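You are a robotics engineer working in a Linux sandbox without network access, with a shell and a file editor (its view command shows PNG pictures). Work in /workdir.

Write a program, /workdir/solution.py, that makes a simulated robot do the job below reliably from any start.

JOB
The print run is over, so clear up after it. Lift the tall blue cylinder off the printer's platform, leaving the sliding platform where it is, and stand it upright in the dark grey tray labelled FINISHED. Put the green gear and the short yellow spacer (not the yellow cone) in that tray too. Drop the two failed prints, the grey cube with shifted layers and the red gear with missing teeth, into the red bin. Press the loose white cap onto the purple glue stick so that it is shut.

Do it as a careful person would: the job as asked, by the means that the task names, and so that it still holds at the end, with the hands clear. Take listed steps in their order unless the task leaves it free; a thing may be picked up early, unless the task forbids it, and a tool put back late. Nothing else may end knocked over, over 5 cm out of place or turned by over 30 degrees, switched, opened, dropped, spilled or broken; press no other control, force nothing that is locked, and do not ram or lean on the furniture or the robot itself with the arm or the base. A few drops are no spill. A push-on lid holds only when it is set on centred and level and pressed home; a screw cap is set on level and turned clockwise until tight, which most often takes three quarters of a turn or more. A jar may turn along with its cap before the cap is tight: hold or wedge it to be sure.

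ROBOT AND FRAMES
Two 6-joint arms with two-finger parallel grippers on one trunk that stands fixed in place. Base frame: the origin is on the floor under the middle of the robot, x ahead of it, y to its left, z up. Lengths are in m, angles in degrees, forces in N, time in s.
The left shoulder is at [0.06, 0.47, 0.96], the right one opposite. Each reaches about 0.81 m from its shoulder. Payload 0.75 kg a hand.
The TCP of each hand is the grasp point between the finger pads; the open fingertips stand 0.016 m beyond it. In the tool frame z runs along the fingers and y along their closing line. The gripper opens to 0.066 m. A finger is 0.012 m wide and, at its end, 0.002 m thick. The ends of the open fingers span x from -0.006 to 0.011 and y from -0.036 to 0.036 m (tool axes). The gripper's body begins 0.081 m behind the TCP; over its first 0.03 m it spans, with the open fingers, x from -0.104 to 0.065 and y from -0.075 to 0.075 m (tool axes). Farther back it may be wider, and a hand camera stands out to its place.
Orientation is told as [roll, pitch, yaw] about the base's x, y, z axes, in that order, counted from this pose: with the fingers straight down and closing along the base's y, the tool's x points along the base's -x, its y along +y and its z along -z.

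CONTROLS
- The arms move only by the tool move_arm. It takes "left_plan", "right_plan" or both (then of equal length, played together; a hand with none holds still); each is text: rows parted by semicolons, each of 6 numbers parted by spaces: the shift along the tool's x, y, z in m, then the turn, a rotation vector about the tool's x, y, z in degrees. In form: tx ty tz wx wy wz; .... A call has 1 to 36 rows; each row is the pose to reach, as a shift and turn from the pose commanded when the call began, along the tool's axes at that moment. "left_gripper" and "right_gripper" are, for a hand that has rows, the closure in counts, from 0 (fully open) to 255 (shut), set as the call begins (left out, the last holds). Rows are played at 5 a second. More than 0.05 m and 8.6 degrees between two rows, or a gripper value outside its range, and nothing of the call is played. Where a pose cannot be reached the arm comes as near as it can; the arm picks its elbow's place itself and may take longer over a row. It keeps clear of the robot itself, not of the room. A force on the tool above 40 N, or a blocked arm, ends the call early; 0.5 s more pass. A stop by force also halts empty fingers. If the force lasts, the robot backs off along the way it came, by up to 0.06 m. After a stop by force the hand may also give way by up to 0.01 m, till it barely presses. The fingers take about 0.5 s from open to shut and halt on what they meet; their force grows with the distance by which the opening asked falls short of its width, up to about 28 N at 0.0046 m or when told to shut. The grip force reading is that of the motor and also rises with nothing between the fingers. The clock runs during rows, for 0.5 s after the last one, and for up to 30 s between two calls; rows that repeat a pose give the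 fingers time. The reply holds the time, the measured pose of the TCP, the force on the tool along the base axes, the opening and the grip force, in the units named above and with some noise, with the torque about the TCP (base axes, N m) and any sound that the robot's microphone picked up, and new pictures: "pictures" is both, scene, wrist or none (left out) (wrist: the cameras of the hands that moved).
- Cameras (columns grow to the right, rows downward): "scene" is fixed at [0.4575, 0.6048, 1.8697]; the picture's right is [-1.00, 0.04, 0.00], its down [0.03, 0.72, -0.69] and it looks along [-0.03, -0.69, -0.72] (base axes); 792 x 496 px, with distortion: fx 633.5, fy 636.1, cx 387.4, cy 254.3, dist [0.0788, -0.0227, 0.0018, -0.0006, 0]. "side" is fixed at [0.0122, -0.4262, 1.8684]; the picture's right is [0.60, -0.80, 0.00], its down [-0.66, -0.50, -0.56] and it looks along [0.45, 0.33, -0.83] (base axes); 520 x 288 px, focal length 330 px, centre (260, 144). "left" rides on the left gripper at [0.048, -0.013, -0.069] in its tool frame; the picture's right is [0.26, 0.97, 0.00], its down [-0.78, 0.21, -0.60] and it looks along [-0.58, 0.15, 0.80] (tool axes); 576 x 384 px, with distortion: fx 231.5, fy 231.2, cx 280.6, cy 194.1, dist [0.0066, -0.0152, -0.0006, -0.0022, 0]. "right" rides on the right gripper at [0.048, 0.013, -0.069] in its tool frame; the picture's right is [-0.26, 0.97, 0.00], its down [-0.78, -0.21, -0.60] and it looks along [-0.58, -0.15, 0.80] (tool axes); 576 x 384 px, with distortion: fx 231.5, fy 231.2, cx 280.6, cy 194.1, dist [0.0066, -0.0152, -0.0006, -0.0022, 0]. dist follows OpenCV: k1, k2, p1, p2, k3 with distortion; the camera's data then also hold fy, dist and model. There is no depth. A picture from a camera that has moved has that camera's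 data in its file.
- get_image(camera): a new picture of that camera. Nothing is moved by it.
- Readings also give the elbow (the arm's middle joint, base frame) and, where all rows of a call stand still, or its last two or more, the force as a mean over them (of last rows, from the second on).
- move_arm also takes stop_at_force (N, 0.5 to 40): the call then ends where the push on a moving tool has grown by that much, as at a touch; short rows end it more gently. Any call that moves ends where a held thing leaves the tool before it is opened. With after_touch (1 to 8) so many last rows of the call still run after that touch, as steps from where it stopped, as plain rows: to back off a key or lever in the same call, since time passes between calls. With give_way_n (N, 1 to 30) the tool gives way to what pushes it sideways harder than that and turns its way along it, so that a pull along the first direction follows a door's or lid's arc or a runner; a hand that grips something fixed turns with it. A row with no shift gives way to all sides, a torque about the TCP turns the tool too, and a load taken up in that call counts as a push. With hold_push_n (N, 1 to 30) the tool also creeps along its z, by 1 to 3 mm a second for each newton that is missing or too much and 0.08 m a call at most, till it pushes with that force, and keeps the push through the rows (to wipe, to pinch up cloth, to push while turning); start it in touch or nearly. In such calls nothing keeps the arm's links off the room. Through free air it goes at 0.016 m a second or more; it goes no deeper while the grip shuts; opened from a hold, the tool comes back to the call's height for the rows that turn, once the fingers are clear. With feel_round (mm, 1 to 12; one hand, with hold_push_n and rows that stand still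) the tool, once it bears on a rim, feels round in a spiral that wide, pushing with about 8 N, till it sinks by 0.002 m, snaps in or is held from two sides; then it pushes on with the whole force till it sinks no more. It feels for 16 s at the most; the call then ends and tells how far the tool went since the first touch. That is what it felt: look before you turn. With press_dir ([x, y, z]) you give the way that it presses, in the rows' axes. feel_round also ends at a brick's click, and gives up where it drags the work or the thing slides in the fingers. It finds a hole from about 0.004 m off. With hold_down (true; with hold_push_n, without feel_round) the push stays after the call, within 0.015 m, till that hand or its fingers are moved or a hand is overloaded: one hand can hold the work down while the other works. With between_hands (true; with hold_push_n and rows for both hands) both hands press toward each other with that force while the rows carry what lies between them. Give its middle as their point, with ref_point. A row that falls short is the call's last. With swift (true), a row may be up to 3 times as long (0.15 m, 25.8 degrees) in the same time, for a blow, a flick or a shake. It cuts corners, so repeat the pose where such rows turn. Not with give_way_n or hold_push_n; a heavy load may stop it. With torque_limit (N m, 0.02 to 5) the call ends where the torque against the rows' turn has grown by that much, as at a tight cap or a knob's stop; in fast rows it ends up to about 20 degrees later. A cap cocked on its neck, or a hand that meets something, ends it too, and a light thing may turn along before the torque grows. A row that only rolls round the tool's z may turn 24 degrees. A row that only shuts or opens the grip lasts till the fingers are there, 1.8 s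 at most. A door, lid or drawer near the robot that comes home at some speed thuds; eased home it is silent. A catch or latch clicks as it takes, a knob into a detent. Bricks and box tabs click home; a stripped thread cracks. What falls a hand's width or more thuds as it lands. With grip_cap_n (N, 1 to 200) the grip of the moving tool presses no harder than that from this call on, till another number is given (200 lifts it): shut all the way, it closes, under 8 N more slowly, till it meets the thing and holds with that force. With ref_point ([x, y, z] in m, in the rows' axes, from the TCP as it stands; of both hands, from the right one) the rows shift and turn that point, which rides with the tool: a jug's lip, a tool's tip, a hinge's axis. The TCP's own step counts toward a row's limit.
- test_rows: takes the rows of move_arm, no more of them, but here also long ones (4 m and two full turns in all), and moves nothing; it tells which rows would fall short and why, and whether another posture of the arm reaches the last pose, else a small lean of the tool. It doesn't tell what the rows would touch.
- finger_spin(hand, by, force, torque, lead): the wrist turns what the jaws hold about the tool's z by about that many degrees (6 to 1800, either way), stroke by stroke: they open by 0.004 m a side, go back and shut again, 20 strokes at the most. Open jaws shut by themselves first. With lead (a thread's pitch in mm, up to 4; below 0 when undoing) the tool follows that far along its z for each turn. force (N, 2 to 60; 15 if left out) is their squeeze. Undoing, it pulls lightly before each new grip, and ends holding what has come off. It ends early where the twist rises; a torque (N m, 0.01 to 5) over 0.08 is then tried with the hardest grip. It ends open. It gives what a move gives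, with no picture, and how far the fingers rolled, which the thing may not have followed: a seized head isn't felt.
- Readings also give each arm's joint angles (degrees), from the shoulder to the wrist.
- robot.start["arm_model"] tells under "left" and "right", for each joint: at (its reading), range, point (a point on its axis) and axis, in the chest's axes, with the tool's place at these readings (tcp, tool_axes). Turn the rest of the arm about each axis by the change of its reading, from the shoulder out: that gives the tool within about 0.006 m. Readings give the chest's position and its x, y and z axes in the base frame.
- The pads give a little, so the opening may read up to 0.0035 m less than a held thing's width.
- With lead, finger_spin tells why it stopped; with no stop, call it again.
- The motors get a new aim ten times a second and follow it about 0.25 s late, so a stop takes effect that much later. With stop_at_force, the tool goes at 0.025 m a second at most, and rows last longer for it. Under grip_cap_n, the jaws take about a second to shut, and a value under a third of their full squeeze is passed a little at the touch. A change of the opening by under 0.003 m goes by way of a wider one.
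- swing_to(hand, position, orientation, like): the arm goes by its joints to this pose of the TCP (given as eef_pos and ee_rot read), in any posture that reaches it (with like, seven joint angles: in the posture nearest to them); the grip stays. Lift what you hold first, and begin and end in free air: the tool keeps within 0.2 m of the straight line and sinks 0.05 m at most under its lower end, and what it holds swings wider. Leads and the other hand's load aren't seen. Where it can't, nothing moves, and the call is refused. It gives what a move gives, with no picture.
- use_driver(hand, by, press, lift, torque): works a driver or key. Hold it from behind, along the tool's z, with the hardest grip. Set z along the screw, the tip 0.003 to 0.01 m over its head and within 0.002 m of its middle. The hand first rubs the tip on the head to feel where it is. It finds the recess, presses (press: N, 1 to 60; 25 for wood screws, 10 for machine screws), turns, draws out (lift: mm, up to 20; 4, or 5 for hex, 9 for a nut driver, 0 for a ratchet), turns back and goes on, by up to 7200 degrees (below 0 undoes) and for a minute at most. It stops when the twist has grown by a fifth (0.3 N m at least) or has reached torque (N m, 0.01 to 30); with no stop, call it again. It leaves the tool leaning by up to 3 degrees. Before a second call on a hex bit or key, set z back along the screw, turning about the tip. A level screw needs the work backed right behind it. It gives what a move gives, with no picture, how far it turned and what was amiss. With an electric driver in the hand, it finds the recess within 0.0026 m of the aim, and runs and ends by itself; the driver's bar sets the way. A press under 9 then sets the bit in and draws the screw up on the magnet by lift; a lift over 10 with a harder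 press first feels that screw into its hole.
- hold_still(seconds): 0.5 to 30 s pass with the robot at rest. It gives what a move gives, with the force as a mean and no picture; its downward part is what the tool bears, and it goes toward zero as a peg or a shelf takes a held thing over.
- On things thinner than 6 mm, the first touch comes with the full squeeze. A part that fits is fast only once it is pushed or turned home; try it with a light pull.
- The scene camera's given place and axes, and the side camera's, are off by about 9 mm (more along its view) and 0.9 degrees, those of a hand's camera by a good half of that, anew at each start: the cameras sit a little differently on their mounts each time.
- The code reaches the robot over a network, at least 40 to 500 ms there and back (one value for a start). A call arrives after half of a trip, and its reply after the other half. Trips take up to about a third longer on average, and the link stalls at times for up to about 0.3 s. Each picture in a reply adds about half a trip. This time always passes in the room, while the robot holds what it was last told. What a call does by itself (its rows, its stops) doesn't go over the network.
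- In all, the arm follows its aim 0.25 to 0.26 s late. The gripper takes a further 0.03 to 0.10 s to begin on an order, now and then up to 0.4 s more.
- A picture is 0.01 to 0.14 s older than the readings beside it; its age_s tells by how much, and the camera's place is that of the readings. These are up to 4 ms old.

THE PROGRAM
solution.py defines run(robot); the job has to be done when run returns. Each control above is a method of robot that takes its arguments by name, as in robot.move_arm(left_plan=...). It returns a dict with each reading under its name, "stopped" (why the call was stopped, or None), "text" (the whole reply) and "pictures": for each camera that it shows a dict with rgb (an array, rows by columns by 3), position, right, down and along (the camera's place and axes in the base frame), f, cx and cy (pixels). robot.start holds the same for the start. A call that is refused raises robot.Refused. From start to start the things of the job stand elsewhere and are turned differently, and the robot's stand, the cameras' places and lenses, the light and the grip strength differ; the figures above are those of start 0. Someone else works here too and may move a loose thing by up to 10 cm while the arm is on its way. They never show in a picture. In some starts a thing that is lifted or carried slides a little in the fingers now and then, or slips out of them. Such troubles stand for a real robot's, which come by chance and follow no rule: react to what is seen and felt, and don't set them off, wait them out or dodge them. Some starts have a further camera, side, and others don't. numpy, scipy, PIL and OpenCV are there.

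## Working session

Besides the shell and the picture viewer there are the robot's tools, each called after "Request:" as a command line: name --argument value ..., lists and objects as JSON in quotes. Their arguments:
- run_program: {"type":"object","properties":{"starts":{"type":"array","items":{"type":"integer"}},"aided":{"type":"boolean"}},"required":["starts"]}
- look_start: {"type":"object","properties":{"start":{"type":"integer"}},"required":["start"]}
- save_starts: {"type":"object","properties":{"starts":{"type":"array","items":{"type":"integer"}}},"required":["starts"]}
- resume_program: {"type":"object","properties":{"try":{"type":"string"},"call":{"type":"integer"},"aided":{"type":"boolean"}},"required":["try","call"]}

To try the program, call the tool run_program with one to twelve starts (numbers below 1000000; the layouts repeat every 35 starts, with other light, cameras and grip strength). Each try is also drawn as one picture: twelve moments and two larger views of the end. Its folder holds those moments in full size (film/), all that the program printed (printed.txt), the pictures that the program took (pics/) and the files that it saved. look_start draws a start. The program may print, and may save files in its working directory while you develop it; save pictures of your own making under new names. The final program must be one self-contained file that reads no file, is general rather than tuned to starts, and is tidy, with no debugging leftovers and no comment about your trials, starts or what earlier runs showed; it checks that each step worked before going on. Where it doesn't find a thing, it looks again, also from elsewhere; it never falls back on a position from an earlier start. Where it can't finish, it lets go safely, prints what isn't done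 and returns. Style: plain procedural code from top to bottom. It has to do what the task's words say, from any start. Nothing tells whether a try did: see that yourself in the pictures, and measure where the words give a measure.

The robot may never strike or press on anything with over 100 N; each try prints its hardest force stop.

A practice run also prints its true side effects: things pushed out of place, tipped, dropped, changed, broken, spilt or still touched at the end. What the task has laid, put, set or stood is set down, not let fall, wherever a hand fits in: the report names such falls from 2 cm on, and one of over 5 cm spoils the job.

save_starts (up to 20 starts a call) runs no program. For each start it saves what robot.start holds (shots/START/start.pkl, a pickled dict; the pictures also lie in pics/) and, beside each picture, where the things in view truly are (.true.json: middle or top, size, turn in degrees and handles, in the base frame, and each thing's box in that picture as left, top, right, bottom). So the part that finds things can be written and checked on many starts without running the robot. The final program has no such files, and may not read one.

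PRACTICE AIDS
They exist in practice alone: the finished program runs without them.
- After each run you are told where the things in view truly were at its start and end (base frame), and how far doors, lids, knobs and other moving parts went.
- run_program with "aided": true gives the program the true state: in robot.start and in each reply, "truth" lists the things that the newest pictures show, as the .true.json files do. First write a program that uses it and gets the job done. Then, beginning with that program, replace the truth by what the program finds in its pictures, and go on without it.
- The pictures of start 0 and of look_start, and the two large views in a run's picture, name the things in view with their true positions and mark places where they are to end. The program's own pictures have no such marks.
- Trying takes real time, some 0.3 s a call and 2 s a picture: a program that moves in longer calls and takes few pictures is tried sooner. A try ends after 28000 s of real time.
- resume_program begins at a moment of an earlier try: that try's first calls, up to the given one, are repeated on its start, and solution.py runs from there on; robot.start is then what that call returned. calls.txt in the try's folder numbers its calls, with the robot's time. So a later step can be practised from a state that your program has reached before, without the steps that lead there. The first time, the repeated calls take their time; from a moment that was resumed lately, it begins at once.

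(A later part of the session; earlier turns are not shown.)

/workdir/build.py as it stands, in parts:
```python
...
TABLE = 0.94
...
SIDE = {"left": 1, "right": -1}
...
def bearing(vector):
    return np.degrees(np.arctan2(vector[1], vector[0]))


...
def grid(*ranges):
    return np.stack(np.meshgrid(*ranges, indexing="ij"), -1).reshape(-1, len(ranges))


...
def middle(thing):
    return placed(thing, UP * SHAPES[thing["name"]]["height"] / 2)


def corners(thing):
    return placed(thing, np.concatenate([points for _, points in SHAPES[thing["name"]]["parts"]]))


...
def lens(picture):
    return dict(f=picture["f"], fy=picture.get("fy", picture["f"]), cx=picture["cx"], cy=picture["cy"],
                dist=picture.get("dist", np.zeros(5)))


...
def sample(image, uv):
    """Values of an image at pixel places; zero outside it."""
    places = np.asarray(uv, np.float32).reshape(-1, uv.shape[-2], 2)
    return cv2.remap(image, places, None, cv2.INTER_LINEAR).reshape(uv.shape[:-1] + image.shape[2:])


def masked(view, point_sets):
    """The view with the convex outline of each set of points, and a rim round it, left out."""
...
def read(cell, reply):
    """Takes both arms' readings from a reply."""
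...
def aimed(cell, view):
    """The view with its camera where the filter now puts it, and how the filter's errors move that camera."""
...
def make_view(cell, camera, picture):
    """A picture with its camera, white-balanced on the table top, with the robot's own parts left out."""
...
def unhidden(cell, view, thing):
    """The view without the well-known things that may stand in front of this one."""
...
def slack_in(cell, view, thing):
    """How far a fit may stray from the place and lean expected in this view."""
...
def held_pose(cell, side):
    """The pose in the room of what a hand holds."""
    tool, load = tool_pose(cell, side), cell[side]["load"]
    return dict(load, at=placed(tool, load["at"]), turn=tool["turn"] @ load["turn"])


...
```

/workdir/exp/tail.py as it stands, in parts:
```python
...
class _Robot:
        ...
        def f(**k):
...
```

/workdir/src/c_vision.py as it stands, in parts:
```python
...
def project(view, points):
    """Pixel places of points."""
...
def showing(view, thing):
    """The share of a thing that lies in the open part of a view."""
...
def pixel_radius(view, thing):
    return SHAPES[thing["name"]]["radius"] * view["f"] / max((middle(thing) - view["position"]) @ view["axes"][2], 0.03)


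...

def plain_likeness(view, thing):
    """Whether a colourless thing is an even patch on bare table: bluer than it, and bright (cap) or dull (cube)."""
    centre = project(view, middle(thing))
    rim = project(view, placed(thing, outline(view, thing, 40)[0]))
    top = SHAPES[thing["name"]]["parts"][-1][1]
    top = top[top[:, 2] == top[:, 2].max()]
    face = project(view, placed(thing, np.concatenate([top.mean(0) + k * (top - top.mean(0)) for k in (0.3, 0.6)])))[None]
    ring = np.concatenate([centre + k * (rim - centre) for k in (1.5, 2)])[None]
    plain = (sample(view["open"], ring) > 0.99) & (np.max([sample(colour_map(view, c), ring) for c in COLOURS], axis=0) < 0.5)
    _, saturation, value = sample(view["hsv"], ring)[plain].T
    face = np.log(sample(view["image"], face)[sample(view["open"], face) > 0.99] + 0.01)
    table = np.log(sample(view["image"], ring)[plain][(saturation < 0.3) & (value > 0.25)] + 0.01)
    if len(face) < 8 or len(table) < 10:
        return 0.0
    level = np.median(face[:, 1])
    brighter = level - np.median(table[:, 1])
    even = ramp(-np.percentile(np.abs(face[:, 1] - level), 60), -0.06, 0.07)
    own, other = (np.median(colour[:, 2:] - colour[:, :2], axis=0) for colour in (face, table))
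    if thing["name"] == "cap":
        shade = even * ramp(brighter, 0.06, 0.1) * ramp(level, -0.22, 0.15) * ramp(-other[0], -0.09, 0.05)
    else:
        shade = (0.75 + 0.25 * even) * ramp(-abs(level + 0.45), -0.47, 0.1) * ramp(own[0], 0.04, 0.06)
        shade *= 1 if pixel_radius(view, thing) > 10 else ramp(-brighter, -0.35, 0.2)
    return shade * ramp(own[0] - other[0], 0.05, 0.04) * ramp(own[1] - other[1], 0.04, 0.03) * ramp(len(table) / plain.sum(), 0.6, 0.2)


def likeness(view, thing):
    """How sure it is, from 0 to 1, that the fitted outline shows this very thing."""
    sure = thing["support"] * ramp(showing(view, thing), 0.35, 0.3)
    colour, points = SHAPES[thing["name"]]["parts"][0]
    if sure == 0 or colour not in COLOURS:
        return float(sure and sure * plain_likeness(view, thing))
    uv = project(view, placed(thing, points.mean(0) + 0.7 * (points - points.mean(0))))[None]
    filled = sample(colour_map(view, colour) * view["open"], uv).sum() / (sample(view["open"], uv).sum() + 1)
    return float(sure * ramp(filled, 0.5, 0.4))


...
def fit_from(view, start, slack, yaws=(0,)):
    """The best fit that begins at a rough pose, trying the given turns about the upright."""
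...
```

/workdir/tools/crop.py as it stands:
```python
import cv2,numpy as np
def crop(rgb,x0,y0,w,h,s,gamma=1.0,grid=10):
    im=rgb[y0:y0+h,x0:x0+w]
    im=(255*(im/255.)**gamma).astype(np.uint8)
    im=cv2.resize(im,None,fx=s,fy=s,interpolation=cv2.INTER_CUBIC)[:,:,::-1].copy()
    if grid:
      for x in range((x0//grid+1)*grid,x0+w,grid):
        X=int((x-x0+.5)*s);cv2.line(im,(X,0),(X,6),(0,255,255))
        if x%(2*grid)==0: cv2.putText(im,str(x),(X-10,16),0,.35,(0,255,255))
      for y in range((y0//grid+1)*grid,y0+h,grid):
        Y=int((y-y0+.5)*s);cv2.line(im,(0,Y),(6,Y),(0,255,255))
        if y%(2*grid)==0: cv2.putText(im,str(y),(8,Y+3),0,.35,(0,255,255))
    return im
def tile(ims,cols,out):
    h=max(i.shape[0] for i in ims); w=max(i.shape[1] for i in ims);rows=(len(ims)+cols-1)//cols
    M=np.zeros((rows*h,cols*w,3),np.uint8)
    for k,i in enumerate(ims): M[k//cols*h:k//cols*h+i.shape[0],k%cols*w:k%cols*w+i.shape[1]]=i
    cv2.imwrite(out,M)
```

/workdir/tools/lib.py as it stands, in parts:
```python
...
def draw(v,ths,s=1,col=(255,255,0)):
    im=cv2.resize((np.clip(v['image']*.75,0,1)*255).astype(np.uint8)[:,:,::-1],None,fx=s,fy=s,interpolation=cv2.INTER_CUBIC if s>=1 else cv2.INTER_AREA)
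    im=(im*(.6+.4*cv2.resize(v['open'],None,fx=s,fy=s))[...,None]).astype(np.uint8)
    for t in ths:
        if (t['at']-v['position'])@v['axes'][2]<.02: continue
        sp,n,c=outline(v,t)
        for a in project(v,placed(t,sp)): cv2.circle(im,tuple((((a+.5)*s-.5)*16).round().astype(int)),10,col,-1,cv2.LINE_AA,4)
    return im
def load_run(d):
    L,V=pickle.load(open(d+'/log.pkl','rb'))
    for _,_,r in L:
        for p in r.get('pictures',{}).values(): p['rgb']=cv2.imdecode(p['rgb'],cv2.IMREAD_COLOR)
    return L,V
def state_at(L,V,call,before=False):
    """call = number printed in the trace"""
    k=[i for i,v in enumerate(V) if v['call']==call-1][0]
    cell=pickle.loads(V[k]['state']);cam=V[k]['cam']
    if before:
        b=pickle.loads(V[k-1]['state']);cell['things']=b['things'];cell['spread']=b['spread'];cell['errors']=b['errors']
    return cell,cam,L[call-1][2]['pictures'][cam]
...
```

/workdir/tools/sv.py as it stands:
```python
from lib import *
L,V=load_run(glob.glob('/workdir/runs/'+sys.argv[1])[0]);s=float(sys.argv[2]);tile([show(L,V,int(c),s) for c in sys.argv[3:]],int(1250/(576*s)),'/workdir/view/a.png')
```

Request:
run_program --starts '[32,40,76,112,148,184,220,256]' --aided true

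```text
start 32: the program ran to its end; ended at 253 s after 161 calls; force stops 0; side effects: none; picture: runs/014_start32/film.png
truly, at the start (base frame, m): cylinder middle [0.669, -0.332, 1.113], turned 90.0 degrees; finished tray top [0.51, -0.35, 0.944], turned 90.0 degrees; cube with shifted layers middle [0.32, -0.197, 0.952], turned -141.0 degrees; reject bin middle [0.53, -0.09, 1.002], turned 90.0 degrees; gear with missing teeth middle [0.364, -0.069, 0.948], turned 91.0 degrees; gear middle [0.324, -0.302, 0.948], turned 169.0 degrees; spacer middle [0.373, -0.474, 0.952], turned 91.0 degrees; glue stick middle [0.439, 0.203, 0.982], turned 115.0 degrees; finished tray middle [0.51, -0.35, 0.957], turned 90.0 degrees; cone middle [0.633, 0.485, 0.971], turned 136.0 degrees; star knob middle [0.633, 0.585, 0.958], turned 116.0 degrees; sample tray middle [0.665, 0.535, 0.955], turned 87.0 degrees; print platform middle [0.689, -0.332, 1.036], slid to 0.0 (shut 0.0, open 0.16); bench scale tare button middle [0.614, 0.24, 0.959], slid to -0.0 (shut 0.0, open 0.002); gear middle [0.695, 0.485, 0.952], turned 162.0 degrees
truly, at the end (base frame, m): cylinder middle [0.534, -0.3, 1.013], turned 96.0 degrees; finished tray top [0.51, -0.35, 0.944], turned 90.0 degrees; cube with shifted layers middle [0.579, -0.048, 0.956], turned -120.0 degrees; reject bin middle [0.53, -0.09, 1.002], turned 90.0 degrees; gear with missing teeth middle [0.45, -0.127, 0.952], turned 95.0 degrees; gear middle [0.489, -0.368, 0.952], turned 139.0 degrees; spacer middle [0.545, -0.394, 0.956], turned 120.0 degrees; glue stick middle [0.439, 0.203, 0.982], turned 114.0 degrees; finished tray middle [0.51, -0.35, 0.957], turned 90.0 degrees; glue stick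 cap middle [0.439, 0.203, 1.022], turned 109.0 degrees; cone middle [0.633, 0.485, 0.971], turned 136.0 degrees; star knob middle [0.633, 0.585, 0.958], turned 116.0 degrees; sample tray middle [0.665, 0.535, 0.955], turned 87.0 degrees; print platform middle [0.689, -0.332, 1.036], slid to -0.0 (shut 0.0, open 0.16); bench scale tare button middle [0.614, 0.24, 0.959], slid to -0.0 (shut 0.0, open 0.002)
truly, parts that move: print platform slides from 0 (shut) to 160 (open) mm: 0 at the start, 0 to 0 on the way, -0 at the end; bench scale tare button slides from 0 (shut) to 2 (open) mm: -0 at the start, -0 to -0 on the way, -0 at the end; printer stop key slides from 0 (shut) to 3 (open) mm: -0 at the start, -0 to -0 on the way, -0 at the end; printer heat key slides from 0 (shut) to 3 (open) mm: -0 at the start, -0 to -0 on the way, -0 at the end; printer print key slides from 0 (shut) to 3 (open) mm: -0 at the start, -0 to -0 on the way, -0 at the end; printer home key slides from 0 (shut) to 3 (open) mm: -0 at the start, -0 to -0 on the way, -0 at the end; printer park key slides from 0 (shut) to 3 (open) mm: -0 at the start, -0 to -0 on the way, -0 at the end; upright cable chain slides from -2 (shut) to 168 (open) mm: 0.2 at the start, 0.2 to 0.2 on the way, 0.2 at the end
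All done.
calls 162 cpu 19 pics 53

start 40: the program ran to its end; ended at 248 s after 150 calls; force stops 0; side effects: none; picture: runs/014_start40/film.png
truly, at the start (base frame, m): cylinder middle [0.719, -0.182, 1.113], turned 90.0 degrees; finished tray top [0.56, -0.2, 0.944], turned 90.0 degrees; cube with shifted layers middle [0.426, -0.104, 0.952], turned -159.0 degrees; reject bin middle [0.58, 0.06, 1.002], turned 90.0 degrees; gear with missing teeth middle [0.411, 0.072, 0.948], turned -42.0 degrees; gear middle [0.447, -0.168, 0.948], turned -6.0 degrees; spacer middle [0.389, -0.359, 0.952], turned -3.0 degrees; glue stick middle [0.611, 0.29, 0.982], turned 128.0 degrees; glue stick cap middle [0.44, 0.16, 0.954], turned 90.0 degrees; bench scale tare button middle [0.664, 0.39, 0.959], slid to -0.0 (shut 0.0, open 0.002); finished tray middle [0.56, -0.2, 0.957], turned 90.0 degrees
truly, at the end (base frame, m): cylinder middle [0.584, -0.15, 1.013], turned 97.0 degrees; finished tray top [0.56, -0.2, 0.944], turned 90.0 degrees; cube with shifted layers middle [0.659, 0.105, 0.958], turned 146.0 degrees; reject bin middle [0.58, 0.06, 1.002], turned 90.0 degrees; gear middle [0.546, -0.218, 0.952], turned 30.0 degrees; spacer middle [0.594, -0.242, 0.956], turned -23.0 degrees; glue stick middle [0.613, 0.289, 0.982], turned 128.0 degrees; glue stick cap middle [0.613, 0.289, 1.022], turned 112.0 degrees; bench scale tare button middle [0.664, 0.39, 0.959], slid to -0.0 (shut 0.0, open 0.002)
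truly, parts that move: bench scale tare button slides from 0 (shut) to 2 (open) mm: -0 at the start, -0 to -0 on the way, -0 at the end; print platform slides from 0 (shut) to 160 (open) mm: 0 at the start, 0 to 0 on the way, 0 at the end; upright cable chain slides from -2 (shut) to 168 (open) mm: 0.2 at the start, 0.2 to 0.2 on the way, 0.2 at the end; print head slides from -5 (shut) to 125 (open) mm: -0 at the start, -0 to -0 on the way, -0 at the end; printer stop key slides from 0 (shut) to 3 (open) mm: -0 at the start, -0 to -0 on the way, -0 at the end; printer heat key slides from 0 (shut) to 3 (open) mm: -0 at the start, -0 to -0 on the way, -0 at the end; filament feed lever turns from 0 (shut) to 60 (open) degrees: -0 at the start, -0 to -0 on the way, -0 at the end; printer park key slides from 0 (shut) to 3 (open) mm: -0 at the start, -0 to -0 on the way, -0 at the end
All done.
calls 151 cpu 25 pics 49 79:moved cube [-17. -58.   0.] tilt 0; 80:moved cube [ -5. -16.   0.] tilt 0

start 76: the program ran to its end; ended at 279 s after 153 calls; force stops 0; side effects: none; picture: runs/014_start76/film.png
truly, at the start (base frame, m): cylinder middle [0.669, -0.232, 1.113], turned 90.0 degrees; finished tray top [0.51, -0.25, 0.944], turned 90.0 degrees; cube with shifted layers middle [0.352, -0.152, 0.952], turned 106.0 degrees; reject bin middle [0.53, 0.01, 1.002], turned 90.0 degrees; gear with missing teeth middle [0.339, 0.031, 0.948], turned -128.0 degrees; gear middle [0.352, -0.257, 0.948], turned -84.0 degrees; spacer middle [0.33, -0.342, 0.952], turned 77.0 degrees; glue stick middle [0.598, 0.241, 0.982], turned -38.0 degrees; finished tray middle [0.51, -0.25, 0.957], turned 90.0 degrees; bench scale tare button middle [0.614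, 0.34, 0.959], slid to -0.0 (shut 0.0, open 0.002); cone middle [0.633, 0.585, 0.971], turned 136.0 degrees; glue stick cap middle [0.39, 0.11, 0.954], turned 90.0 degrees; star knob middle [0.633, 0.685, 0.958], turned 116.0 degrees
truly, at the end (base frame, m): cylinder middle [0.539, -0.193, 1.013], turned 98.0 degrees; finished tray top [0.51, -0.25, 0.944], turned 90.0 degrees; cube with shifted layers middle [0.586, 0.06, 0.957], turned -7.0 degrees; reject bin middle [0.53, 0.01, 1.002], turned 90.0 degrees; gear with missing teeth middle [0.462, -0.021, 0.952], turned -141.0 degrees; gear middle [0.488, -0.267, 0.952], turned -124.0 degrees; spacer middle [0.548, -0.282, 0.956], turned 45.0 degrees; glue stick middle [0.597, 0.241, 0.982], turned -37.0 degrees; finished tray middle [0.51, -0.25, 0.957], turned 90.0 degrees; bench scale tare button middle [0.614, 0.34, 0.959], slid to -0.0 (shut 0.0, open 0.002); glue stick cap middle [0.597, 0.241, 1.022], turned 117.0 degrees; cone middle [0.633, 0.585, 0.971], turned 136.0 degrees
truly, parts that move: bench scale tare button slides from 0 (shut) to 2 (open) mm: -0 at the start, -0 to -0 on the way, -0 at the end; print platform slides from 0 (shut) to 160 (open) mm: 0 at the start, 0 to 0 on the way, 0 at the end; printer stop key slides from 0 (shut) to 3 (open) mm: -0 at the start, -0 to -0 on the way, -0 at the end; printer heat key slides from 0 (shut) to 3 (open) mm: -0 at the start, -0 to -0 on the way, -0 at the end; printer print key slides from 0 (shut) to 3 (open) mm: -0 at the start, -0 to -0 on the way, -0 at the end; upright cable chain slides from -2 (shut) to 168 (open) mm: 0.2 at the start, 0.2 to 0.3 on the way, 0.3 at the end; print head slides from -5 (shut) to 125 (open) mm: -0 at the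 start, -0 to -0 on the way, -0 at the end; printer gantry slides from 0 (shut) to 168 (open) mm: 0.5 at the start, 0.5 to 0.7 on the way, 0.7 at the end
All done.
calls 154 cpu 20 pics 52

start 112: the program ran to its end; ended at 306 s after 160 calls; force stops 0; side effects: none; picture: runs/014_start112/film.png
truly, at the start (base frame, m): cylinder middle [0.619, -0.082, 1.113], turned 90.0 degrees; finished tray top [0.46, -0.1, 0.944], turned 90.0 degrees; cube with shifted layers middle [0.422, 0.037, 0.952], turned -139.0 degrees; reject bin middle [0.48, 0.16, 1.002], turned 90.0 degrees; gear with missing teeth middle [0.275, 0.205, 0.948], turned -150.0 degrees; gear middle [0.339, -0.102, 0.948], turned -49.0 degrees; spacer middle [0.264, -0.273, 0.952], turned 79.0 degrees; glue stick middle [0.428, 0.314, 0.982], turned -131.0 degrees; glue stick cap middle [0.34, 0.26, 0.954], turned 90.0 degrees; bench scale tare button middle [0.564, 0.49, 0.959], slid to -0.0 (shut 0.0, open 0.002); cube with shifted layers middle [0.446, 0.184, 0.956], turned -179.0 degrees; bench scale middle [0.65, 0.545, 0.949], turned -90.0 degrees; cone middle [0.583, 0.735, 0.971], turned 136.0 degrees
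truly, at the end (base frame, m): cylinder middle [0.484, -0.049, 1.013], turned 99.0 degrees; finished tray top [0.46, -0.1, 0.944], turned 90.0 degrees; cube with shifted layers middle [0.432, 0.116, 0.957], turned -156.0 degrees; reject bin middle [0.48, 0.16, 1.002], turned 90.0 degrees; gear with missing teeth middle [0.422, 0.2, 0.952], turned -49.0 degrees; gear middle [0.438, -0.117, 0.952], turned -81.0 degrees; spacer middle [0.494, -0.143, 0.956], turned 49.0 degrees; glue stick middle [0.427, 0.316, 0.982], turned -130.0 degrees; glue stick cap middle [0.427, 0.316, 1.022], turned 103.0 degrees; bench scale tare button middle [0.564, 0.49, 0.959], slid to -0.0 (shut 0.0, open 0.002); cube with shifted layers middle [0.478, 0.187, 0.956], turned 169.0 degrees; bench scale middle [0.65, 0.545, 0.949], turned -90.0 degrees; gear with missing teeth middle [0.52, 0.151, 0.952], turned -96.0 degrees
truly, parts that move: bench scale tare button slides from 0 (shut) to 2 (open) mm: -0 at the start, -0 to -0 on the way, -0 at the end; printer print key slides from 0 (shut) to 3 (open) mm: -0 at the start, -0 to -0 on the way, -0 at the end; printer home key slides from 0 (shut) to 3 (open) mm: -0 at the start, -0 to -0 on the way, -0 at the end; printer park key slides from 0 (shut) to 3 (open) mm: -0 at the start, -0 to -0 on the way, -0 at the end; printer stop key slides from 0 (shut) to 3 (open) mm: -0 at the start, -0 to -0 on the way, -0 at the end; printer heat key slides from 0 (shut) to 3 (open) mm: -0 at the start, -0 to -0 on the way, -0 at the end; printer power switch turns from -12 (shut) to 12 (open) degrees: 12 at the start, 12 to 12 on the way, 12 at the end; print platform slides from 0 (shut) to 160 (open) mm: 0 at the start, 0 to 0 on the way,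 0 at the end
All done.
calls 161 cpu 28 pics 54 85:moved cube [-99.  11.   0.] tilt 0; 120:litter cube moved 32; 120:moved cube [  6. -12.   0.] tilt 84

start 148: the program ran to its end; ended at 267 s after 160 calls; force stops 0; side effects: none; picture: runs/014_start148/film.png
truly, at the start (base frame, m): cylinder middle [0.669, -0.132, 1.113], turned 90.0 degrees; finished tray top [0.51, -0.15, 0.944], turned 90.0 degrees; cube with shifted layers middle [0.394, -0.099, 0.952], turned 3.0 degrees; reject bin middle [0.53, 0.11, 1.002], turned 90.0 degrees; gear with missing teeth middle [0.344, 0.127, 0.948], turned 149.0 degrees; gear middle [0.325, -0.041, 0.948], turned 110.0 degrees; spacer middle [0.33, -0.127, 0.952], turned -91.0 degrees; glue stick middle [0.387, 0.295, 0.982], turned -3.0 degrees; glue stick cap middle [0.39, 0.21, 0.954], turned 90.0 degrees; bench scale tare button middle [0.614, 0.44, 0.959], slid to -0.0 (shut 0.0, open 0.002); finished tray middle [0.51, -0.15, 0.957], turned 90.0 degrees; cone middle [0.633, 0.685, 0.971], turned 136.0 degrees
truly, at the end (base frame, m): cylinder middle [0.536, -0.099, 1.013], turned 98.0 degrees; finished tray top [0.51, -0.149, 0.944], turned 90.0 degrees; reject bin middle [0.53, 0.11, 1.002], turned 90.0 degrees; gear with missing teeth middle [0.456, 0.089, 0.952], turned 160.0 degrees; gear middle [0.49, -0.167, 0.952], turned 58.0 degrees; spacer middle [0.547, -0.191, 0.956], turned -137.0 degrees; glue stick middle [0.384, 0.296, 0.982], turned -2.0 degrees; glue stick cap middle [0.384, 0.296, 1.022], turned 72.0 degrees; bench scale tare button middle [0.614, 0.44, 0.959], slid to -0.0 (shut 0.0, open 0.002); cube with shifted layers middle [0.494, 0.142, 0.956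], turned -175.0 degrees
truly, parts that move: bench scale tare button slides from 0 (shut) to 2 (open) mm: -0 at the start, -0 to -0 on the way, -0 at the end; printer print key slides from 0 (shut) to 3 (open) mm: -0 at the start, -0 to -0 on the way, -0 at the end; printer home key slides from 0 (shut) to 3 (open) mm: -0 at the start, -0 to -0 on the way, -0 at the end; print platform slides from 0 (shut) to 160 (open) mm: 0 at the start, 0 to 0 on the way, 0 at the end; printer stop key slides from 0 (shut) to 3 (open) mm: -0 at the start, -0 to -0 on the way, -0 at the end; printer heat key slides from 0 (shut) to 3 (open) mm: -0 at the start, -0 to -0 on the way, -0 at the end; upright cable chain slides from -2 (shut) to 168 (open) mm: 0.2 at the start, 0.2 to 0.3 on the way, 0.3 at the end; print head slides from -5 (shut) to 125 (open) mm: -0 at the start, -0 to -0 on the way, -0 at the end
All done.
calls 161 cpu 25 pics 55 102:litter cube moved 8; 107:moved red gear [ -4. -30.   0.] tilt 0

start 184: the program ran to its end; ended at 239 s after 152 calls; force stops 0; side effects: none; picture: runs/014_start184/film.png
truly, at the start (base frame, m): cylinder middle [0.719, -0.182, 1.113], turned 90.0 degrees; finished tray top [0.56, -0.2, 0.944], turned 90.0 degrees; cube with shifted layers middle [0.446, -0.112, 0.952], turned 121.0 degrees; reject bin middle [0.58, 0.06, 1.002], turned 90.0 degrees; gear with missing teeth middle [0.396, 0.089, 0.948], turned -53.0 degrees; gear middle [0.368, -0.064, 0.948], turned -1.0 degrees; spacer middle [0.379, -0.289, 0.952], turned 86.0 degrees; glue stick middle [0.478, 0.274, 0.982], turned 94.0 degrees; glue stick cap middle [0.44, 0.16, 0.954], turned 90.0 degrees; bench scale tare button middle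 [0.664, 0.39, 0.959], slid to -0.0 (shut 0.0, open 0.002); finished tray middle [0.56, -0.2, 0.957], turned 90.0 degrees
truly, at the end (base frame, m): cylinder middle [0.579, -0.149, 1.013], turned 97.0 degrees; finished tray top [0.559, -0.198, 0.944], turned 90.0 degrees; cube with shifted layers middle [0.497, 0.015, 0.956], turned -19.0 degrees; reject bin middle [0.58, 0.06, 1.002], turned 90.0 degrees; gear with missing teeth middle [0.524, 0.045, 0.964], turned -70.0 degrees; gear middle [0.536, -0.216, 0.952], turned -40.0 degrees; spacer middle [0.594, -0.23, 0.956], turned 70.0 degrees; glue stick middle [0.477, 0.274, 0.982], turned 95.0 degrees; glue stick cap middle [0.477, 0.274, 1.022], turned 109.0 degrees; bench scale tare button middle [0.664, 0.39, 0.959], slid to -0.0 (shut 0.0, open 0.002)
truly, parts that move: bench scale tare button slides from 0 (shut) to 2 (open) mm: -0 at the start, -0 to -0 on the way, -0 at the end; print platform slides from 0 (shut) to 160 (open) mm: 0 at the start, 0 to 0 on the way, 0 at the end; upright cable chain slides from -2 (shut) to 168 (open) mm: 0.2 at the start, 0.2 to 0.2 on the way, 0.2 at the end; print head slides from -5 (shut) to 125 (open) mm: -0 at the start, -0 to -0 on the way, -0 at the end; printer stop key slides from 0 (shut) to 3 (open) mm: -0 at the start, -0 to -0 on the way, -0 at the end; printer heat key slides from 0 (shut) to 3 (open) mm: -0 at the start, -0 to -0 on the way, -0 at the end; filament feed lever turns from 0 (shut) to 60 (open) degrees: -0 at the start, -0 to -0 on the way, -0 at the end; printer gantry slides from 0 (shut) to 168 (open) mm: 0.5 at the start, 0.5 to 0.6 on the way, 0.6 at the end
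All done.
calls 153 cpu 19 pics 49

start 220: the program ran to its end; ended at 299 s after 178 calls; force stops 0; side effects: none; picture: runs/014_start220/film.png
truly, at the start (base frame, m): cylinder middle [0.719, -0.282, 1.113], turned 90.0 degrees; finished tray top [0.56, -0.3, 0.944], turned 90.0 degrees; cube with shifted layers middle [0.458, -0.151, 0.952], turned -178.0 degrees; reject bin middle [0.58, -0.04, 1.002], turned 90.0 degrees; gear with missing teeth middle [0.391, -0.078, 0.948], turned 96.0 degrees; gear middle [0.375, -0.179, 0.948], turned 93.0 degrees; spacer middle [0.408, -0.37, 0.952], turned -144.0 degrees; glue stick middle [0.656, 0.079, 0.982], turned -130.0 degrees; finished tray middle [0.56, -0.3, 0.957], turned 90.0 degrees; cone middle [0.683, 0.535, 0.971], turned 136.0 degrees
truly, at the end (base frame, m): cylinder middle [0.593, -0.246, 1.013], turned 94.0 degrees; finished tray top [0.56, -0.3, 0.944], turned 90.0 degrees; cube with shifted layers middle [0.628, 0.008, 0.956], turned -167.0 degrees; reject bin middle [0.58, -0.04, 1.002], turned 90.0 degrees; gear with missing teeth middle [0.512, -0.067, 0.952], turned 96.0 degrees; gear middle [0.539, -0.319, 0.952], turned 54.0 degrees; spacer middle [0.597, -0.342, 0.956], turned -156.0 degrees; glue stick middle [0.623, 0.099, 0.982], turned -131.0 degrees; finished tray middle [0.56, -0.3, 0.957], turned 90.0 degrees
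truly, parts that move: bench scale tare button slides from 0 (shut) to 2 (open) mm: -0 at the start, -0 to -0 on the way, -0 at the end; print platform slides from 0 (shut) to 160 (open) mm: 0 at the start, 0 to 0 on the way, 0 at the end; upright cable chain slides from -2 (shut) to 168 (open) mm: 0.2 at the start, 0.2 to 0.3 on the way, 0.3 at the end; print head slides from -5 (shut) to 125 (open) mm: -0 at the start, -0 to -0 on the way, -0 at the end; printer stop key slides from 0 (shut) to 3 (open) mm: -0 at the start, -0 to -0 on the way, -0 at the end; printer heat key slides from 0 (shut) to 3 (open) mm: -0 at the start, -0 to -0 on the way, -0 at the end; printer gantry slides from 0 (shut) to 168 (open) mm: 0.5 at the start, 0.5 to 0.7 on the way, 0.7 at the end; printer park key slides from 0 (shut) to 3 (open) mm: -0 at the start, -0 to -0 on the way, -0 at the end
All done.
calls 179 cpu 20 pics 61

start 256: the program ran to its end; ended at 394 s after 192 calls; force stops 0; side effects: none; picture: runs/014_start256/film.png
truly, at the start (base frame, m): cylinder middle [0.669, -0.332, 1.113], turned 90.0 degrees; finished tray top [0.497, -0.412, 0.944], turned -89.0 degrees; cube with shifted layers middle [0.361, -0.258, 0.952], turned 20.0 degrees; reject bin middle [0.53, -0.09, 1.002], turned 90.0 degrees; gear with missing teeth middle [0.35, -0.107, 0.948], turned 45.0 degrees; gear middle [0.434, -0.255, 0.948], turned -139.0 degrees; spacer middle [0.356, -0.512, 0.952], turned -75.0 degrees; glue stick middle [0.374, 0.118, 0.982], turned 6.0 degrees; finished tray middle [0.497, -0.412, 0.957], turned -89.0 degrees; cone middle [0.633, 0.485, 0.971], turned 136.0 degrees; star knob middle [0.633, 0.585, 0.958], turned 116.0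 degrees; sample tray middle [0.665, 0.535, 0.955], turned 87.0 degrees; print platform middle [0.689, -0.332, 1.036], slid to 0.0 (shut 0.0, open 0.16); bench scale tare button middle [0.614, 0.24, 0.959], slid to -0.0 (shut 0.0, open 0.002); gear middle [0.695, 0.485, 0.952], turned 162.0 degrees
truly, at the end (base frame, m): cylinder middle [0.518, -0.358, 1.013], turned 91.0 degrees; finished tray top [0.497, -0.412, 0.944], turned -89.0 degrees; cube with shifted layers middle [0.361, -0.258, 0.952], turned 20.0 degrees; reject bin middle [0.53, -0.09, 1.002], turned 90.0 degrees; gear with missing teeth middle [0.463, -0.122, 0.952], turned 35.0 degrees; gear middle [0.474, -0.431, 0.952], turned 101.0 degrees; spacer middle [0.533, -0.454, 0.956], turned -61.0 degrees; glue stick middle [0.373, 0.119, 0.982], turned 8.0 degrees; finished tray middle [0.497, -0.412, 0.957], turned -89.0 degrees; glue stick cap middle [0.373, 0.119, 1.022], turned 92.0 degrees; cone middle [0.633, 0.485, 0.971], turned 136.0 degrees; star knob middle [0.633, 0.585, 0.958], turned 116.0 degrees; sample tray middle [0.665, 0.535, 0.955], turned 87.0 degrees; print platform middle [0.689, -0.332, 1.036], slid to 0.0 (shut 0.0, open 0.16)
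truly, parts that move: print platform slides from 0 (shut) to 160 (open) mm: 0 at the start, 0 to 0 on the way, 0 at the end; bench scale tare button slides from 0 (shut) to 2 (open) mm: -0 at the start, -0 to -0 on the way, -0 at the end; printer stop key slides from 0 (shut) to 3 (open) mm: -0 at the start, -0 to -0 on the way, -0 at the end; printer print key slides from 0 (shut) to 3 (open) mm: -0 at the start, -0 to -0 on the way, -0 at the end; printer home key slides from 0 (shut) to 3 (open) mm: -0 at the start, -0 to -0 on the way, -0 at the end; printer park key slides from 0 (shut) to 3 (open) mm: -0 at the start, -0 to -0 on the way, -0 at the end; print head slides from -5 (shut) to 125 (open) mm: -0 at the start, -0 to -0 on the way, -0 at the end; filament feed lever turns from 0 (shut) to 60 (open) degrees: -0 at the start, -0 to -0 on the way, -0 at the end
Not done, or not confirmed: cube to the bin
calls 193 cpu 57 pics 64
```

```bash
cd /workdir && sed -n 1,8p runs/014_start256/trace.txt | cut -c1-220; awk '/== see_to cube/,/see_to cube ->/' runs/014_start256/trace.txt | grep -v travel | cut -c1-130 | head -60
```

```text
  1  see scene want None   bin,cap,cub,cyl,gre,red,spa,sti,tra 
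  1  see side want None   bin,cub,cyl,gre,red,spa,sti,tra 
  5   see left want None   cap,red,sti 
  7   see left want None   sti 
  9   see right want None   cyl,gre,red,spa 
 11   see right want None   bin,cap,cyl,gre,red,spa,sti 
 13   see right want None   bin,cap,gre,red,sti,tra 
 13  surveyed {'bin': '[ 1. -3.  1.]', 'tra': '[-0. -3.  0.]', 'cyl': '[ 1. -2.  0.]', 'sti': '[ 1. -1.  0.]', 'gre': '[-1. -2.  0.]', 'red': '[-0. -1. -0.]', 'spa': '[-2. -2. -0.]', 'cub': '[-0. -0.  1.]', 'cap': '[ 0. 
 75  == see_to cube
 75   == search cube
 75    == confirm cube
 77     see right want cube MISSING [-0.9 -0.   0.5] bin,cyl,gre,red,spa,tra 
 79     see right want cube MISSING [-1.  -0.1  0.5] bin,cap,cyl,gre,red,spa,tra 
 79    confirm cube -> False
 82    == comb cube
 84     see right want cube MISSING  bin,gre,red,spa,tra 
 86     see right want cube MISSING  bin,cyl,gre,red,spa,tra 
 88     see right want cube MISSING  cap,sti 
 91     see left want cube MISSING  bin 
 93     see left want cube MISSING  bin 
 95     see left want cube MISSING   
 97      adopt left cube [ 361. -260.  938.] 0.88 [-1.2  0.7  0.5]
 97     see left want cube OK [-0.8  0.5  0.5] bin,cap,cub,cyl,gre,red,tra 
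100     see right want cube OK [-0.9 -0.2  0.4] bin,cub,cyl,gre,red,spa,tra 
100    comb cube -> True
100   search cube -> True
100   plan cube ('bin', 'right', 40, 14, 19)
101   gap 55.0 -> 54.7
103   see right want cube MISSING [-1.3 -0.3  0.4] bin,cap,red,spa,tra 
104   slide True [ 318. -274. 1011.] miss [0.1 2.  3.1] 0.7 F [-8. -8. -5.]
104   == search cube
104    == confirm cube
105     gap 66.0 -> 65.7
107     see right want cube OK [-1.4 -0.3  0.4] bin,cub,gre,red,spa,tra 
107    confirm cube -> True
107   search cube -> True
107   plan cube ('bin', 'right', 40, 14, 19)
108   gap 55.0 -> 54.7
110   see right want cube MISSING [-1.6 -0.4  0.4] bin,cap,red,spa,tra 
111   slide True [ 318. -274. 1011.] miss [-0.1  0.1  0.6] 0.4 F [ 6. 11.  2.]
111   == search cube
111    == confirm cube
112     gap 66.0 -> 65.7
114     see right want cube OK [-1.6 -0.4  0.4] bin,cub,gre,red,spa,tra 
114    confirm cube -> True
114   search cube -> True
114   plan cube ('bin', 'right', 40, 14, 19)
115   gap 55.0 -> 54.7
117   see right want cube MISSING [-1.8 -0.4  0.4] bin,cap,red,spa,tra 
118   slide True [ 317. -274. 1011.] miss [-1.8  1.  -0.6] 0.1 F [-3.  1.  5.]
118   == search cube
118    == confirm cube
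119     gap 66.0 -> 65.7
121     see right want cube OK [-1.8 -0.5  0.5] bin,cub,gre,red,spa,tra 
121    confirm cube -> True
121   search cube -> True
121   plan cube ('bin', 'right', 40, 14, 19)
122   gap 55.0 -> 54.7
124   see right want cube MISSING [-1.9 -0.5  0.5] bin,cap,red,spa,tra 
125   slide True [ 317. -274. 1011.] miss [-0.5 -2.  -0.9] 0.4 F [10.  7.  2.]
125   == search cube
125    == confirm cube
126     gap 66.0 -> 65.7
128     see right want cube OK [-1.9 -0.5  0.5] bin,cub,cyl,gre,red,spa,tra 
128    confirm cube -> True
128   search cube -> True
128   plan cube ('bin', 'right', 40, 14, 19)
129   gap 55.0 -> 54.7
```

```bash
cd /workdir && cat tools/dcube.py
```

```text
from lib import *
import lib
def parts(view,thing):
    shape = SHAPES[thing["name"]]
    centre = project(view, middle(thing))
    rim = project(view, placed(thing, outline(view, thing, 40)[0]))
    face = project(view, placed(thing, lathe((0.55 * shape["radius"], shape["height"]))))
    ring = np.concatenate([centre + k * (rim - centre) for k in (1.5, 2)])
    face, ring = (uv[sample(view["open"], uv[None])[0] > 0.99][None] for uv in (face, ring))
    if min(face.size, ring.size) < 16: return 'small'
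    bare = sample(colour_map(view, "white"), ring)[0] > 0.5
    if bare.sum()<2: return 'nobare'
    face = np.log(sample(view["image"], face)[0] + 0.01)
    table = np.log(np.median(sample(view["image"], ring)[0][bare], axis=0) + 0.01)
    red, green, blue = np.median(face, axis=0) - table
    return 'bare %.2f g %.2f b-g %.3f b-r %.3f tab r-b %.3f std %.2f tabg %.2f'%(bare.mean(),green,blue-green,blue-red,table[0]-table[2],face[:,1].std(),table[1])
if __name__=='__main__':
  L,V=load_run(glob.glob('/workdir/runs/'+sys.argv[1])[0])
  for c in sys.argv[2:]:
    cell,cam,pic=state_at(L,V,int(c));v=make_view(cell,cam,pic)
    for f in candidates(cell,v,'cube',*home_area('cube'))[:3]:
        print(c,f['at'],'sup %.2f sure %.2f show %.2f px %.0f'%(f['support'],f['sure'],showing(v,f),pixel_radius(v,f)),parts(unhidden(cell,v,f),f))
```

```bash
cd /workdir && cat > tools/dcube.py <<'EOF'
from lib import *
import inspect as _i
src=open('/workdir/src/c_vision.py').read()
a=src.index('def plain_likeness');b=src.index('def likeness')
body=src[a:b].replace('def plain_likeness','def pl_parts')
k=body.rindex('    return shade')
exec(body[:k]+"    return 'level %.2f brighter %.2f even %.2f own %s other %s diff %s bare %.2f shade %.2f'%(level,brighter,even,own,other,own-other,len(table)/plain.sum(),shade)\n")
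if __name__=='__main__':
  L,V=load_run(glob.glob('/workdir/runs/'+sys.argv[1])[0]);name=sys.argv[2];ims=[]
  for c in sys.argv[3:]:
    cell,cam,pic=state_at(L,V,int(c));v=make_view(cell,cam,pic)
    t=cell['things'].get(name)
    if not t: t=state_at(L,V,V[-1]['call']+1)[0]['things'][name]
    cl=unhidden(cell,v,t);f=fit_from(cl,t,slack_in(cell,v,t),(0,90,180,270) if name=='cube' else (0,))
    print(c,'trust %.2f sup %.2f sure %.2f show %.2f px %.0f'%(t['trust'],f['support'],f['sure'],showing(cl,f),pixel_radius(v,f)),'yaw %.0f'%bearing(f['turn'][:,0]),pl_parts(cl,f))
    im=draw(v,[f],2);u=(project(v,middle(f))*2).astype(int);im=cv2.copyMakeBorder(im,150,150,150,150,0)[max(u[1],0):max(u[1],0)+300,max(u[0],0):max(u[0],0)+300].copy();cv2.putText(im,c,(3,14),0,.5,(0,255,255));ims.append(im)
  tile(ims,4,'/workdir/view/a.png')
EOF
python3 tools/dcube.py 014_start256 cube 9 11 77 79 97 100 103 107
```

```text
9 trust 0.28 sup 0.61 sure 0.00 show 1.00 px 12 yaw 20 0.0
11 trust 0.28 sup 0.43 sure 0.00 show 1.00 px 12 yaw 21 0.0
77 trust 0.28 sup 0.85 sure 0.00 show 1.00 px 16 yaw 19 level 0.15 brighter -0.19 even 1.00 own [0.236 0.154] other [0.103 0.069] diff [0.133 0.084] bare 1.00 shade 0.00
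79 trust 0.28 sup 0.37 sure 0.28 show 1.00 px 13 yaw -72 level -0.08 brighter -0.45 even 0.00 own [0.378 0.126] other [0.254 0.053] diff [0.124 0.074] bare 1.00 shade 0.75
97 trust 0.46 sup 0.89 sure 0.89 show 1.00 px 10 yaw 19 level -0.14 brighter -0.13 even 1.00 own [0.113 0.069] other [0.003 0.   ] diff [0.11  0.068] bare 1.00 shade 1.00
100 trust 0.46 sup 0.89 sure 0.00 show 1.00 px 16 yaw 19 level 0.23 brighter -0.17 even 1.00 own [0.234 0.162] other [0.097 0.081] diff [0.137 0.081] bare 1.00 shade 0.00
103 trust 0.46 sup 0.61 sure 0.46 show 1.00 px 22 yaw 111 level -0.16 brighter -0.52 even 0.00 own [0.214 0.147] other [0.094 0.078] diff [0.12  0.069] bare 1.00 shade 0.75
107 trust 0.46 sup 0.86 sure 0.00 show 1.00 px 16 yaw 19 level 0.22 brighter -0.19 even 1.00 own [0.231 0.164] other [0.097 0.081] diff [0.134 0.084] bare 1.00 shade 0.00
```

View /workdir/view/a.png

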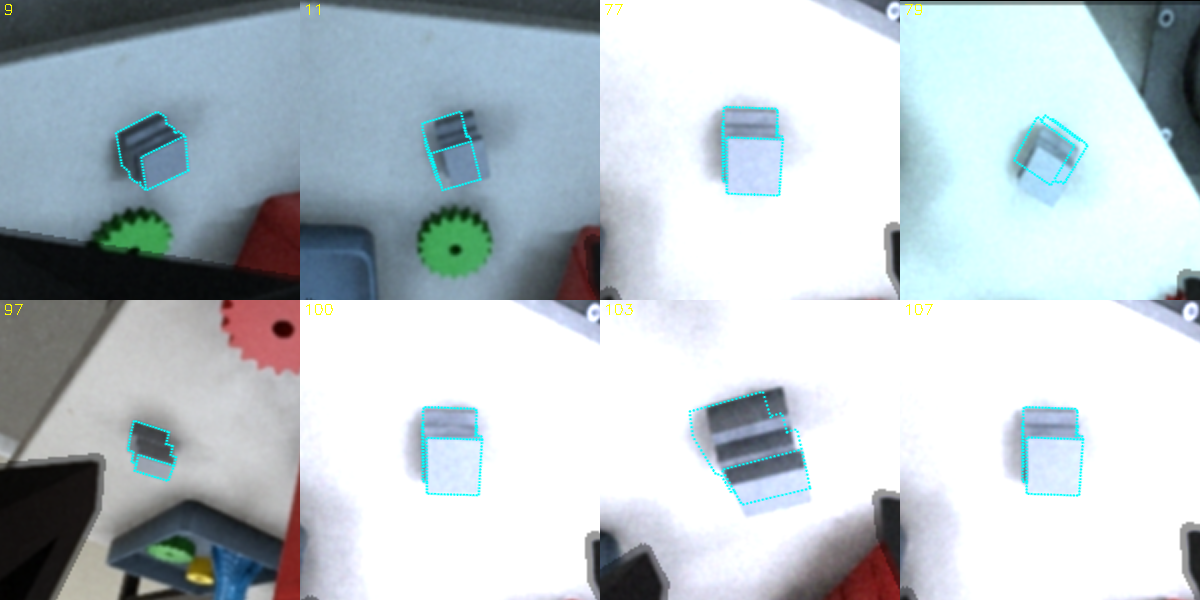

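```bash
cd /workdir && cat > tools/white.py <<'EOF'
from lib import *
import os
# raw table colour at a known bare patch, per camera and run
rows=[]
for d in sorted(glob.glob('/workdir/runs/01[0-9]_*')):
    if not os.path.exists(d+'/log.pkl'): continue
    L,V=pickle.load(open(d+'/log.pkl','rb'))
    out={}
    for v in V[:9]:
        cam=v['cam']
        if cam in out: continue
        pic=L[v['call']][2]['pictures'][cam];rgb=cv2.imdecode(pic['rgb'],cv2.IMREAD_COLOR).astype(np.float32)
        cell=pickle.loads(v['state']);view=aimed(cell,dict(lens(pic),camera=cam,given=pic))
        if 'tray' not in cell['things']: continue
        x=cell['things']['bin']['at'][0]
        px=sample(rgb,project(view,grid(np.arange(x-.2,x-.13,.006),np.arange(-.35,.3,.006),[TABLE]))[None])[0]
        px=px[px.min(1)>70];px=px[px.sum(1)>=np.percentile(px.sum(1),40)]
        m=np.median(px,0);out[cam]=(m,cell['white'][cam])
    for cam,(m,w) in out.items(): rows.append((d[-12:],cam,m,w))
for cam in ('scene','side','left','right'):
    R=[r for r in rows if r[1]==cam];M=np.array([r[2] for r in R])
    print(cam,len(R),'G',np.percentile(M[:,1],[0,10,50,90,100]),'R/G',np.percentile(M[:,0]/M[:,1],[0,10,50,90,100]),'B/G',np.percentile(M[:,2]/M[:,1],[0,10,50,90,100]))
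for r in rows:
    if np.abs(np.log(r[2]/r[3])).max()>.12 or r[2][0]/r[2][2]<1.06: print(*r)
EOF
python3 tools/white.py
```

```text
Traceback (most recent call last):
  File "/workdir/tools/white.py", line 15, in <module>
    x=cell['things']['bin']['at'][0]
      ~~~~~~~~~~~~~~^^^^^^^
KeyError: 'bin'
```

```bash
cd /workdir && sed -i "s/if 'tray' not in cell\['things'\]: continue/if 'bin' not in cell['things']: print('nobin',d,cam,sorted(cell['things']));continue/" tools/white.py && python3 tools/white.py
```

```text
nobin /workdir/runs/013_start141 scene ['cap', 'cube', 'cylinder', 'green gear', 'red gear', 'stick', 'tray']
scene 35 G [156.592 164.187 185.986 209.904 225.969] R/G [1.02  1.038 1.089 1.113 1.156] B/G [0.847 0.861 0.894 0.921 0.943]
side 36 G [157.    170.507 188.339 208.271 214.834] R/G [0.969 1.043 1.083 1.125 1.142] B/G [0.845 0.864 0.898 0.935 0.957]
left 36 G [152.062 166.458 188.234 214.993 254.912] R/G [1.    1.05  1.09  1.118 1.169] B/G [0.857 0.859 0.884 0.927 0.967]
right 36 G [164.581 169.221 185.894 213.098 254.949] R/G [0.939 1.031 1.081 1.121 1.165] B/G [0.842 0.868 0.892 0.942 0.984]
/010_start18 scene [208.559 199.625 183.219] [189.15  178.875 160.812]
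/010_start19 left [255.    254.911 246.318] [288.599 254.619 230.147]
/011_start19 left [255.    254.912 246.553] [288.941 254.632 230.726]
/011_start22 right [221.114 204.852 178.253] [198.561 180.906 155.489]
013_start212 side [198.863 205.188 192.695] [195.089 200.476 187.628]
014_start148 left [187.531 171.609 152.016] [212.384 196.5   176.87 ]
014_start256 right [156.574 166.828 164.223] [200. 183. 163.]
```

```bash
cd /workdir && cat > tools/white2.py <<'EOF'
from lib import *
import os
def old_white(view,rgb):
    table = grid(np.arange(0.22, 0.7, 0.006), np.arange(-0.55, 0.6, 0.006), [TABLE])
    pixels = sample(rgb, project(view, table)[None])[0]
    pixels = pixels[(pixels.min(1) > 0.62 * pixels.max(1)) & (pixels.min(1) > 90) & (pixels[:, 0] > pixels[:, 2])]
    if len(pixels) < 200: return None
    pixels = pixels[pixels.sum(1) >= np.percentile(pixels.sum(1), 25)]
    unclipped = pixels[pixels.max(1) < 245]
    tint = np.median(unclipped if len(unclipped) > 50 else pixels, axis=0)
    return tint * np.median(pixels[:, 1]) / tint[1]
def new_white(cell,view,rgb):
    table = grid(np.arange(0.22, 0.7, 0.006), np.arange(-0.55, 0.6, 0.006), [TABLE])
    held=[cell[s]['load']['name'] for s in SIDE if cell[s]['load']]
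    view=masked(view,[corners(t) for k,t in cell['things'].items() if k not in held]+[corners(held_pose(cell,s)) for s in SIDE if cell[s]['load']])
    uv=project(view, table)[None]
    pixels = sample(rgb, uv)[sample(view['open'],uv)>.99]
    pixels = pixels[(pixels.min(1) > 0.62 * pixels.max(1)) & (pixels.min(1) > 90)]
    if len(pixels) < 100: return None
    pixels = pixels[pixels.sum(1) >= np.percentile(pixels.sum(1), 25)]
    unclipped = pixels[pixels.max(1) < 245]
    tint = np.median(unclipped if len(unclipped) > 50 else pixels, axis=0)
    return tint * np.median(pixels[:, 1]) / tint[1]
n=0;res=[];ims=[]
for d in sorted(glob.glob('/workdir/runs/01[2-9]_*')):
    L,V=pickle.load(open(d+'/log.pkl','rb'))
    for v in V:
        cam=v['cam'];pic=L[v['call']][2]['pictures'][cam];rgb=cv2.imdecode(pic['rgb'],cv2.IMREAD_COLOR).astype(np.float32)
        cell=pickle.loads(v['state']);view=aimed(cell,dict(lens(pic),camera=cam,given=pic));view['open']=np.ones(rgb.shape[:2],np.float32)
        o,w=old_white(view,rgb),new_white(cell,view,rgb);used=cell['white'][cam]
        diff=0 if w is None else np.abs(np.log(w/used)-np.log(w/used)[1]).max()
        res.append((d[-12:],v['call']+1,cam,o is None,w is None,diff,w,used))
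        if diff>.05 and 'start256' not in d and len(ims)<12 and (n:=n+1)%2:
            im=np.hstack([cv2.resize(np.clip(rgb/x*190,0,255).astype(np.uint8)[:,:,::-1],(200,133)) for x in (used,w)]);cv2.putText(im,d[-8:]+' %d'%(v['call']+1),(3,14),0,.45,(0,255,255));ims.append(im)
print(len(res),'old none',sum(r[3] for r in res),'new none',sum(r[4] for r in res),'diff>.03',sum(r[5]>.03 for r in res),'>.05',sum(r[5]>.05 for r in res))
W=np.array([r[6] for r in res if r[6] is not None]);print('R/G',np.percentile(W[:,0]/W[:,1],[0,1,10,50,90,99,100]),'B/G',np.percentile(W[:,2]/W[:,1],[0,1,10,50,90,99,100]),'G',np.percentile(W[:,1],[0,1,10,50,90,99,100]))
tile(ims,3,'/workdir/view/a.png')
EOF
python3 tools/white2.py
```

```text
1043 old none 124 new none 94 diff>.03 38 >.05 32
R/G [0.932 0.939 1.043 1.09  1.132 1.165 1.174] B/G [0.798 0.82  0.855 0.886 0.927 0.986 0.995] G [123.836 140.972 157.141 178.644 205.555 227.123 254.697]Traceback (most recent call last):
  File "/workdir/tools/white2.py", line 37, in <module>
    tile(ims,3,'/workdir/view/a.png')
    ~~~~^^^^^^^^^^^^^^^^^^^^^^^^^^^^^
  File "/workdir/tools/crop.py", line 15, in tile
    h=max(i.shape[0] for i in ims); w=max(i.shape[1] for i in ims);rows=(len(ims)+cols-1)//cols
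ValueError: max() iterable argument is empty
```

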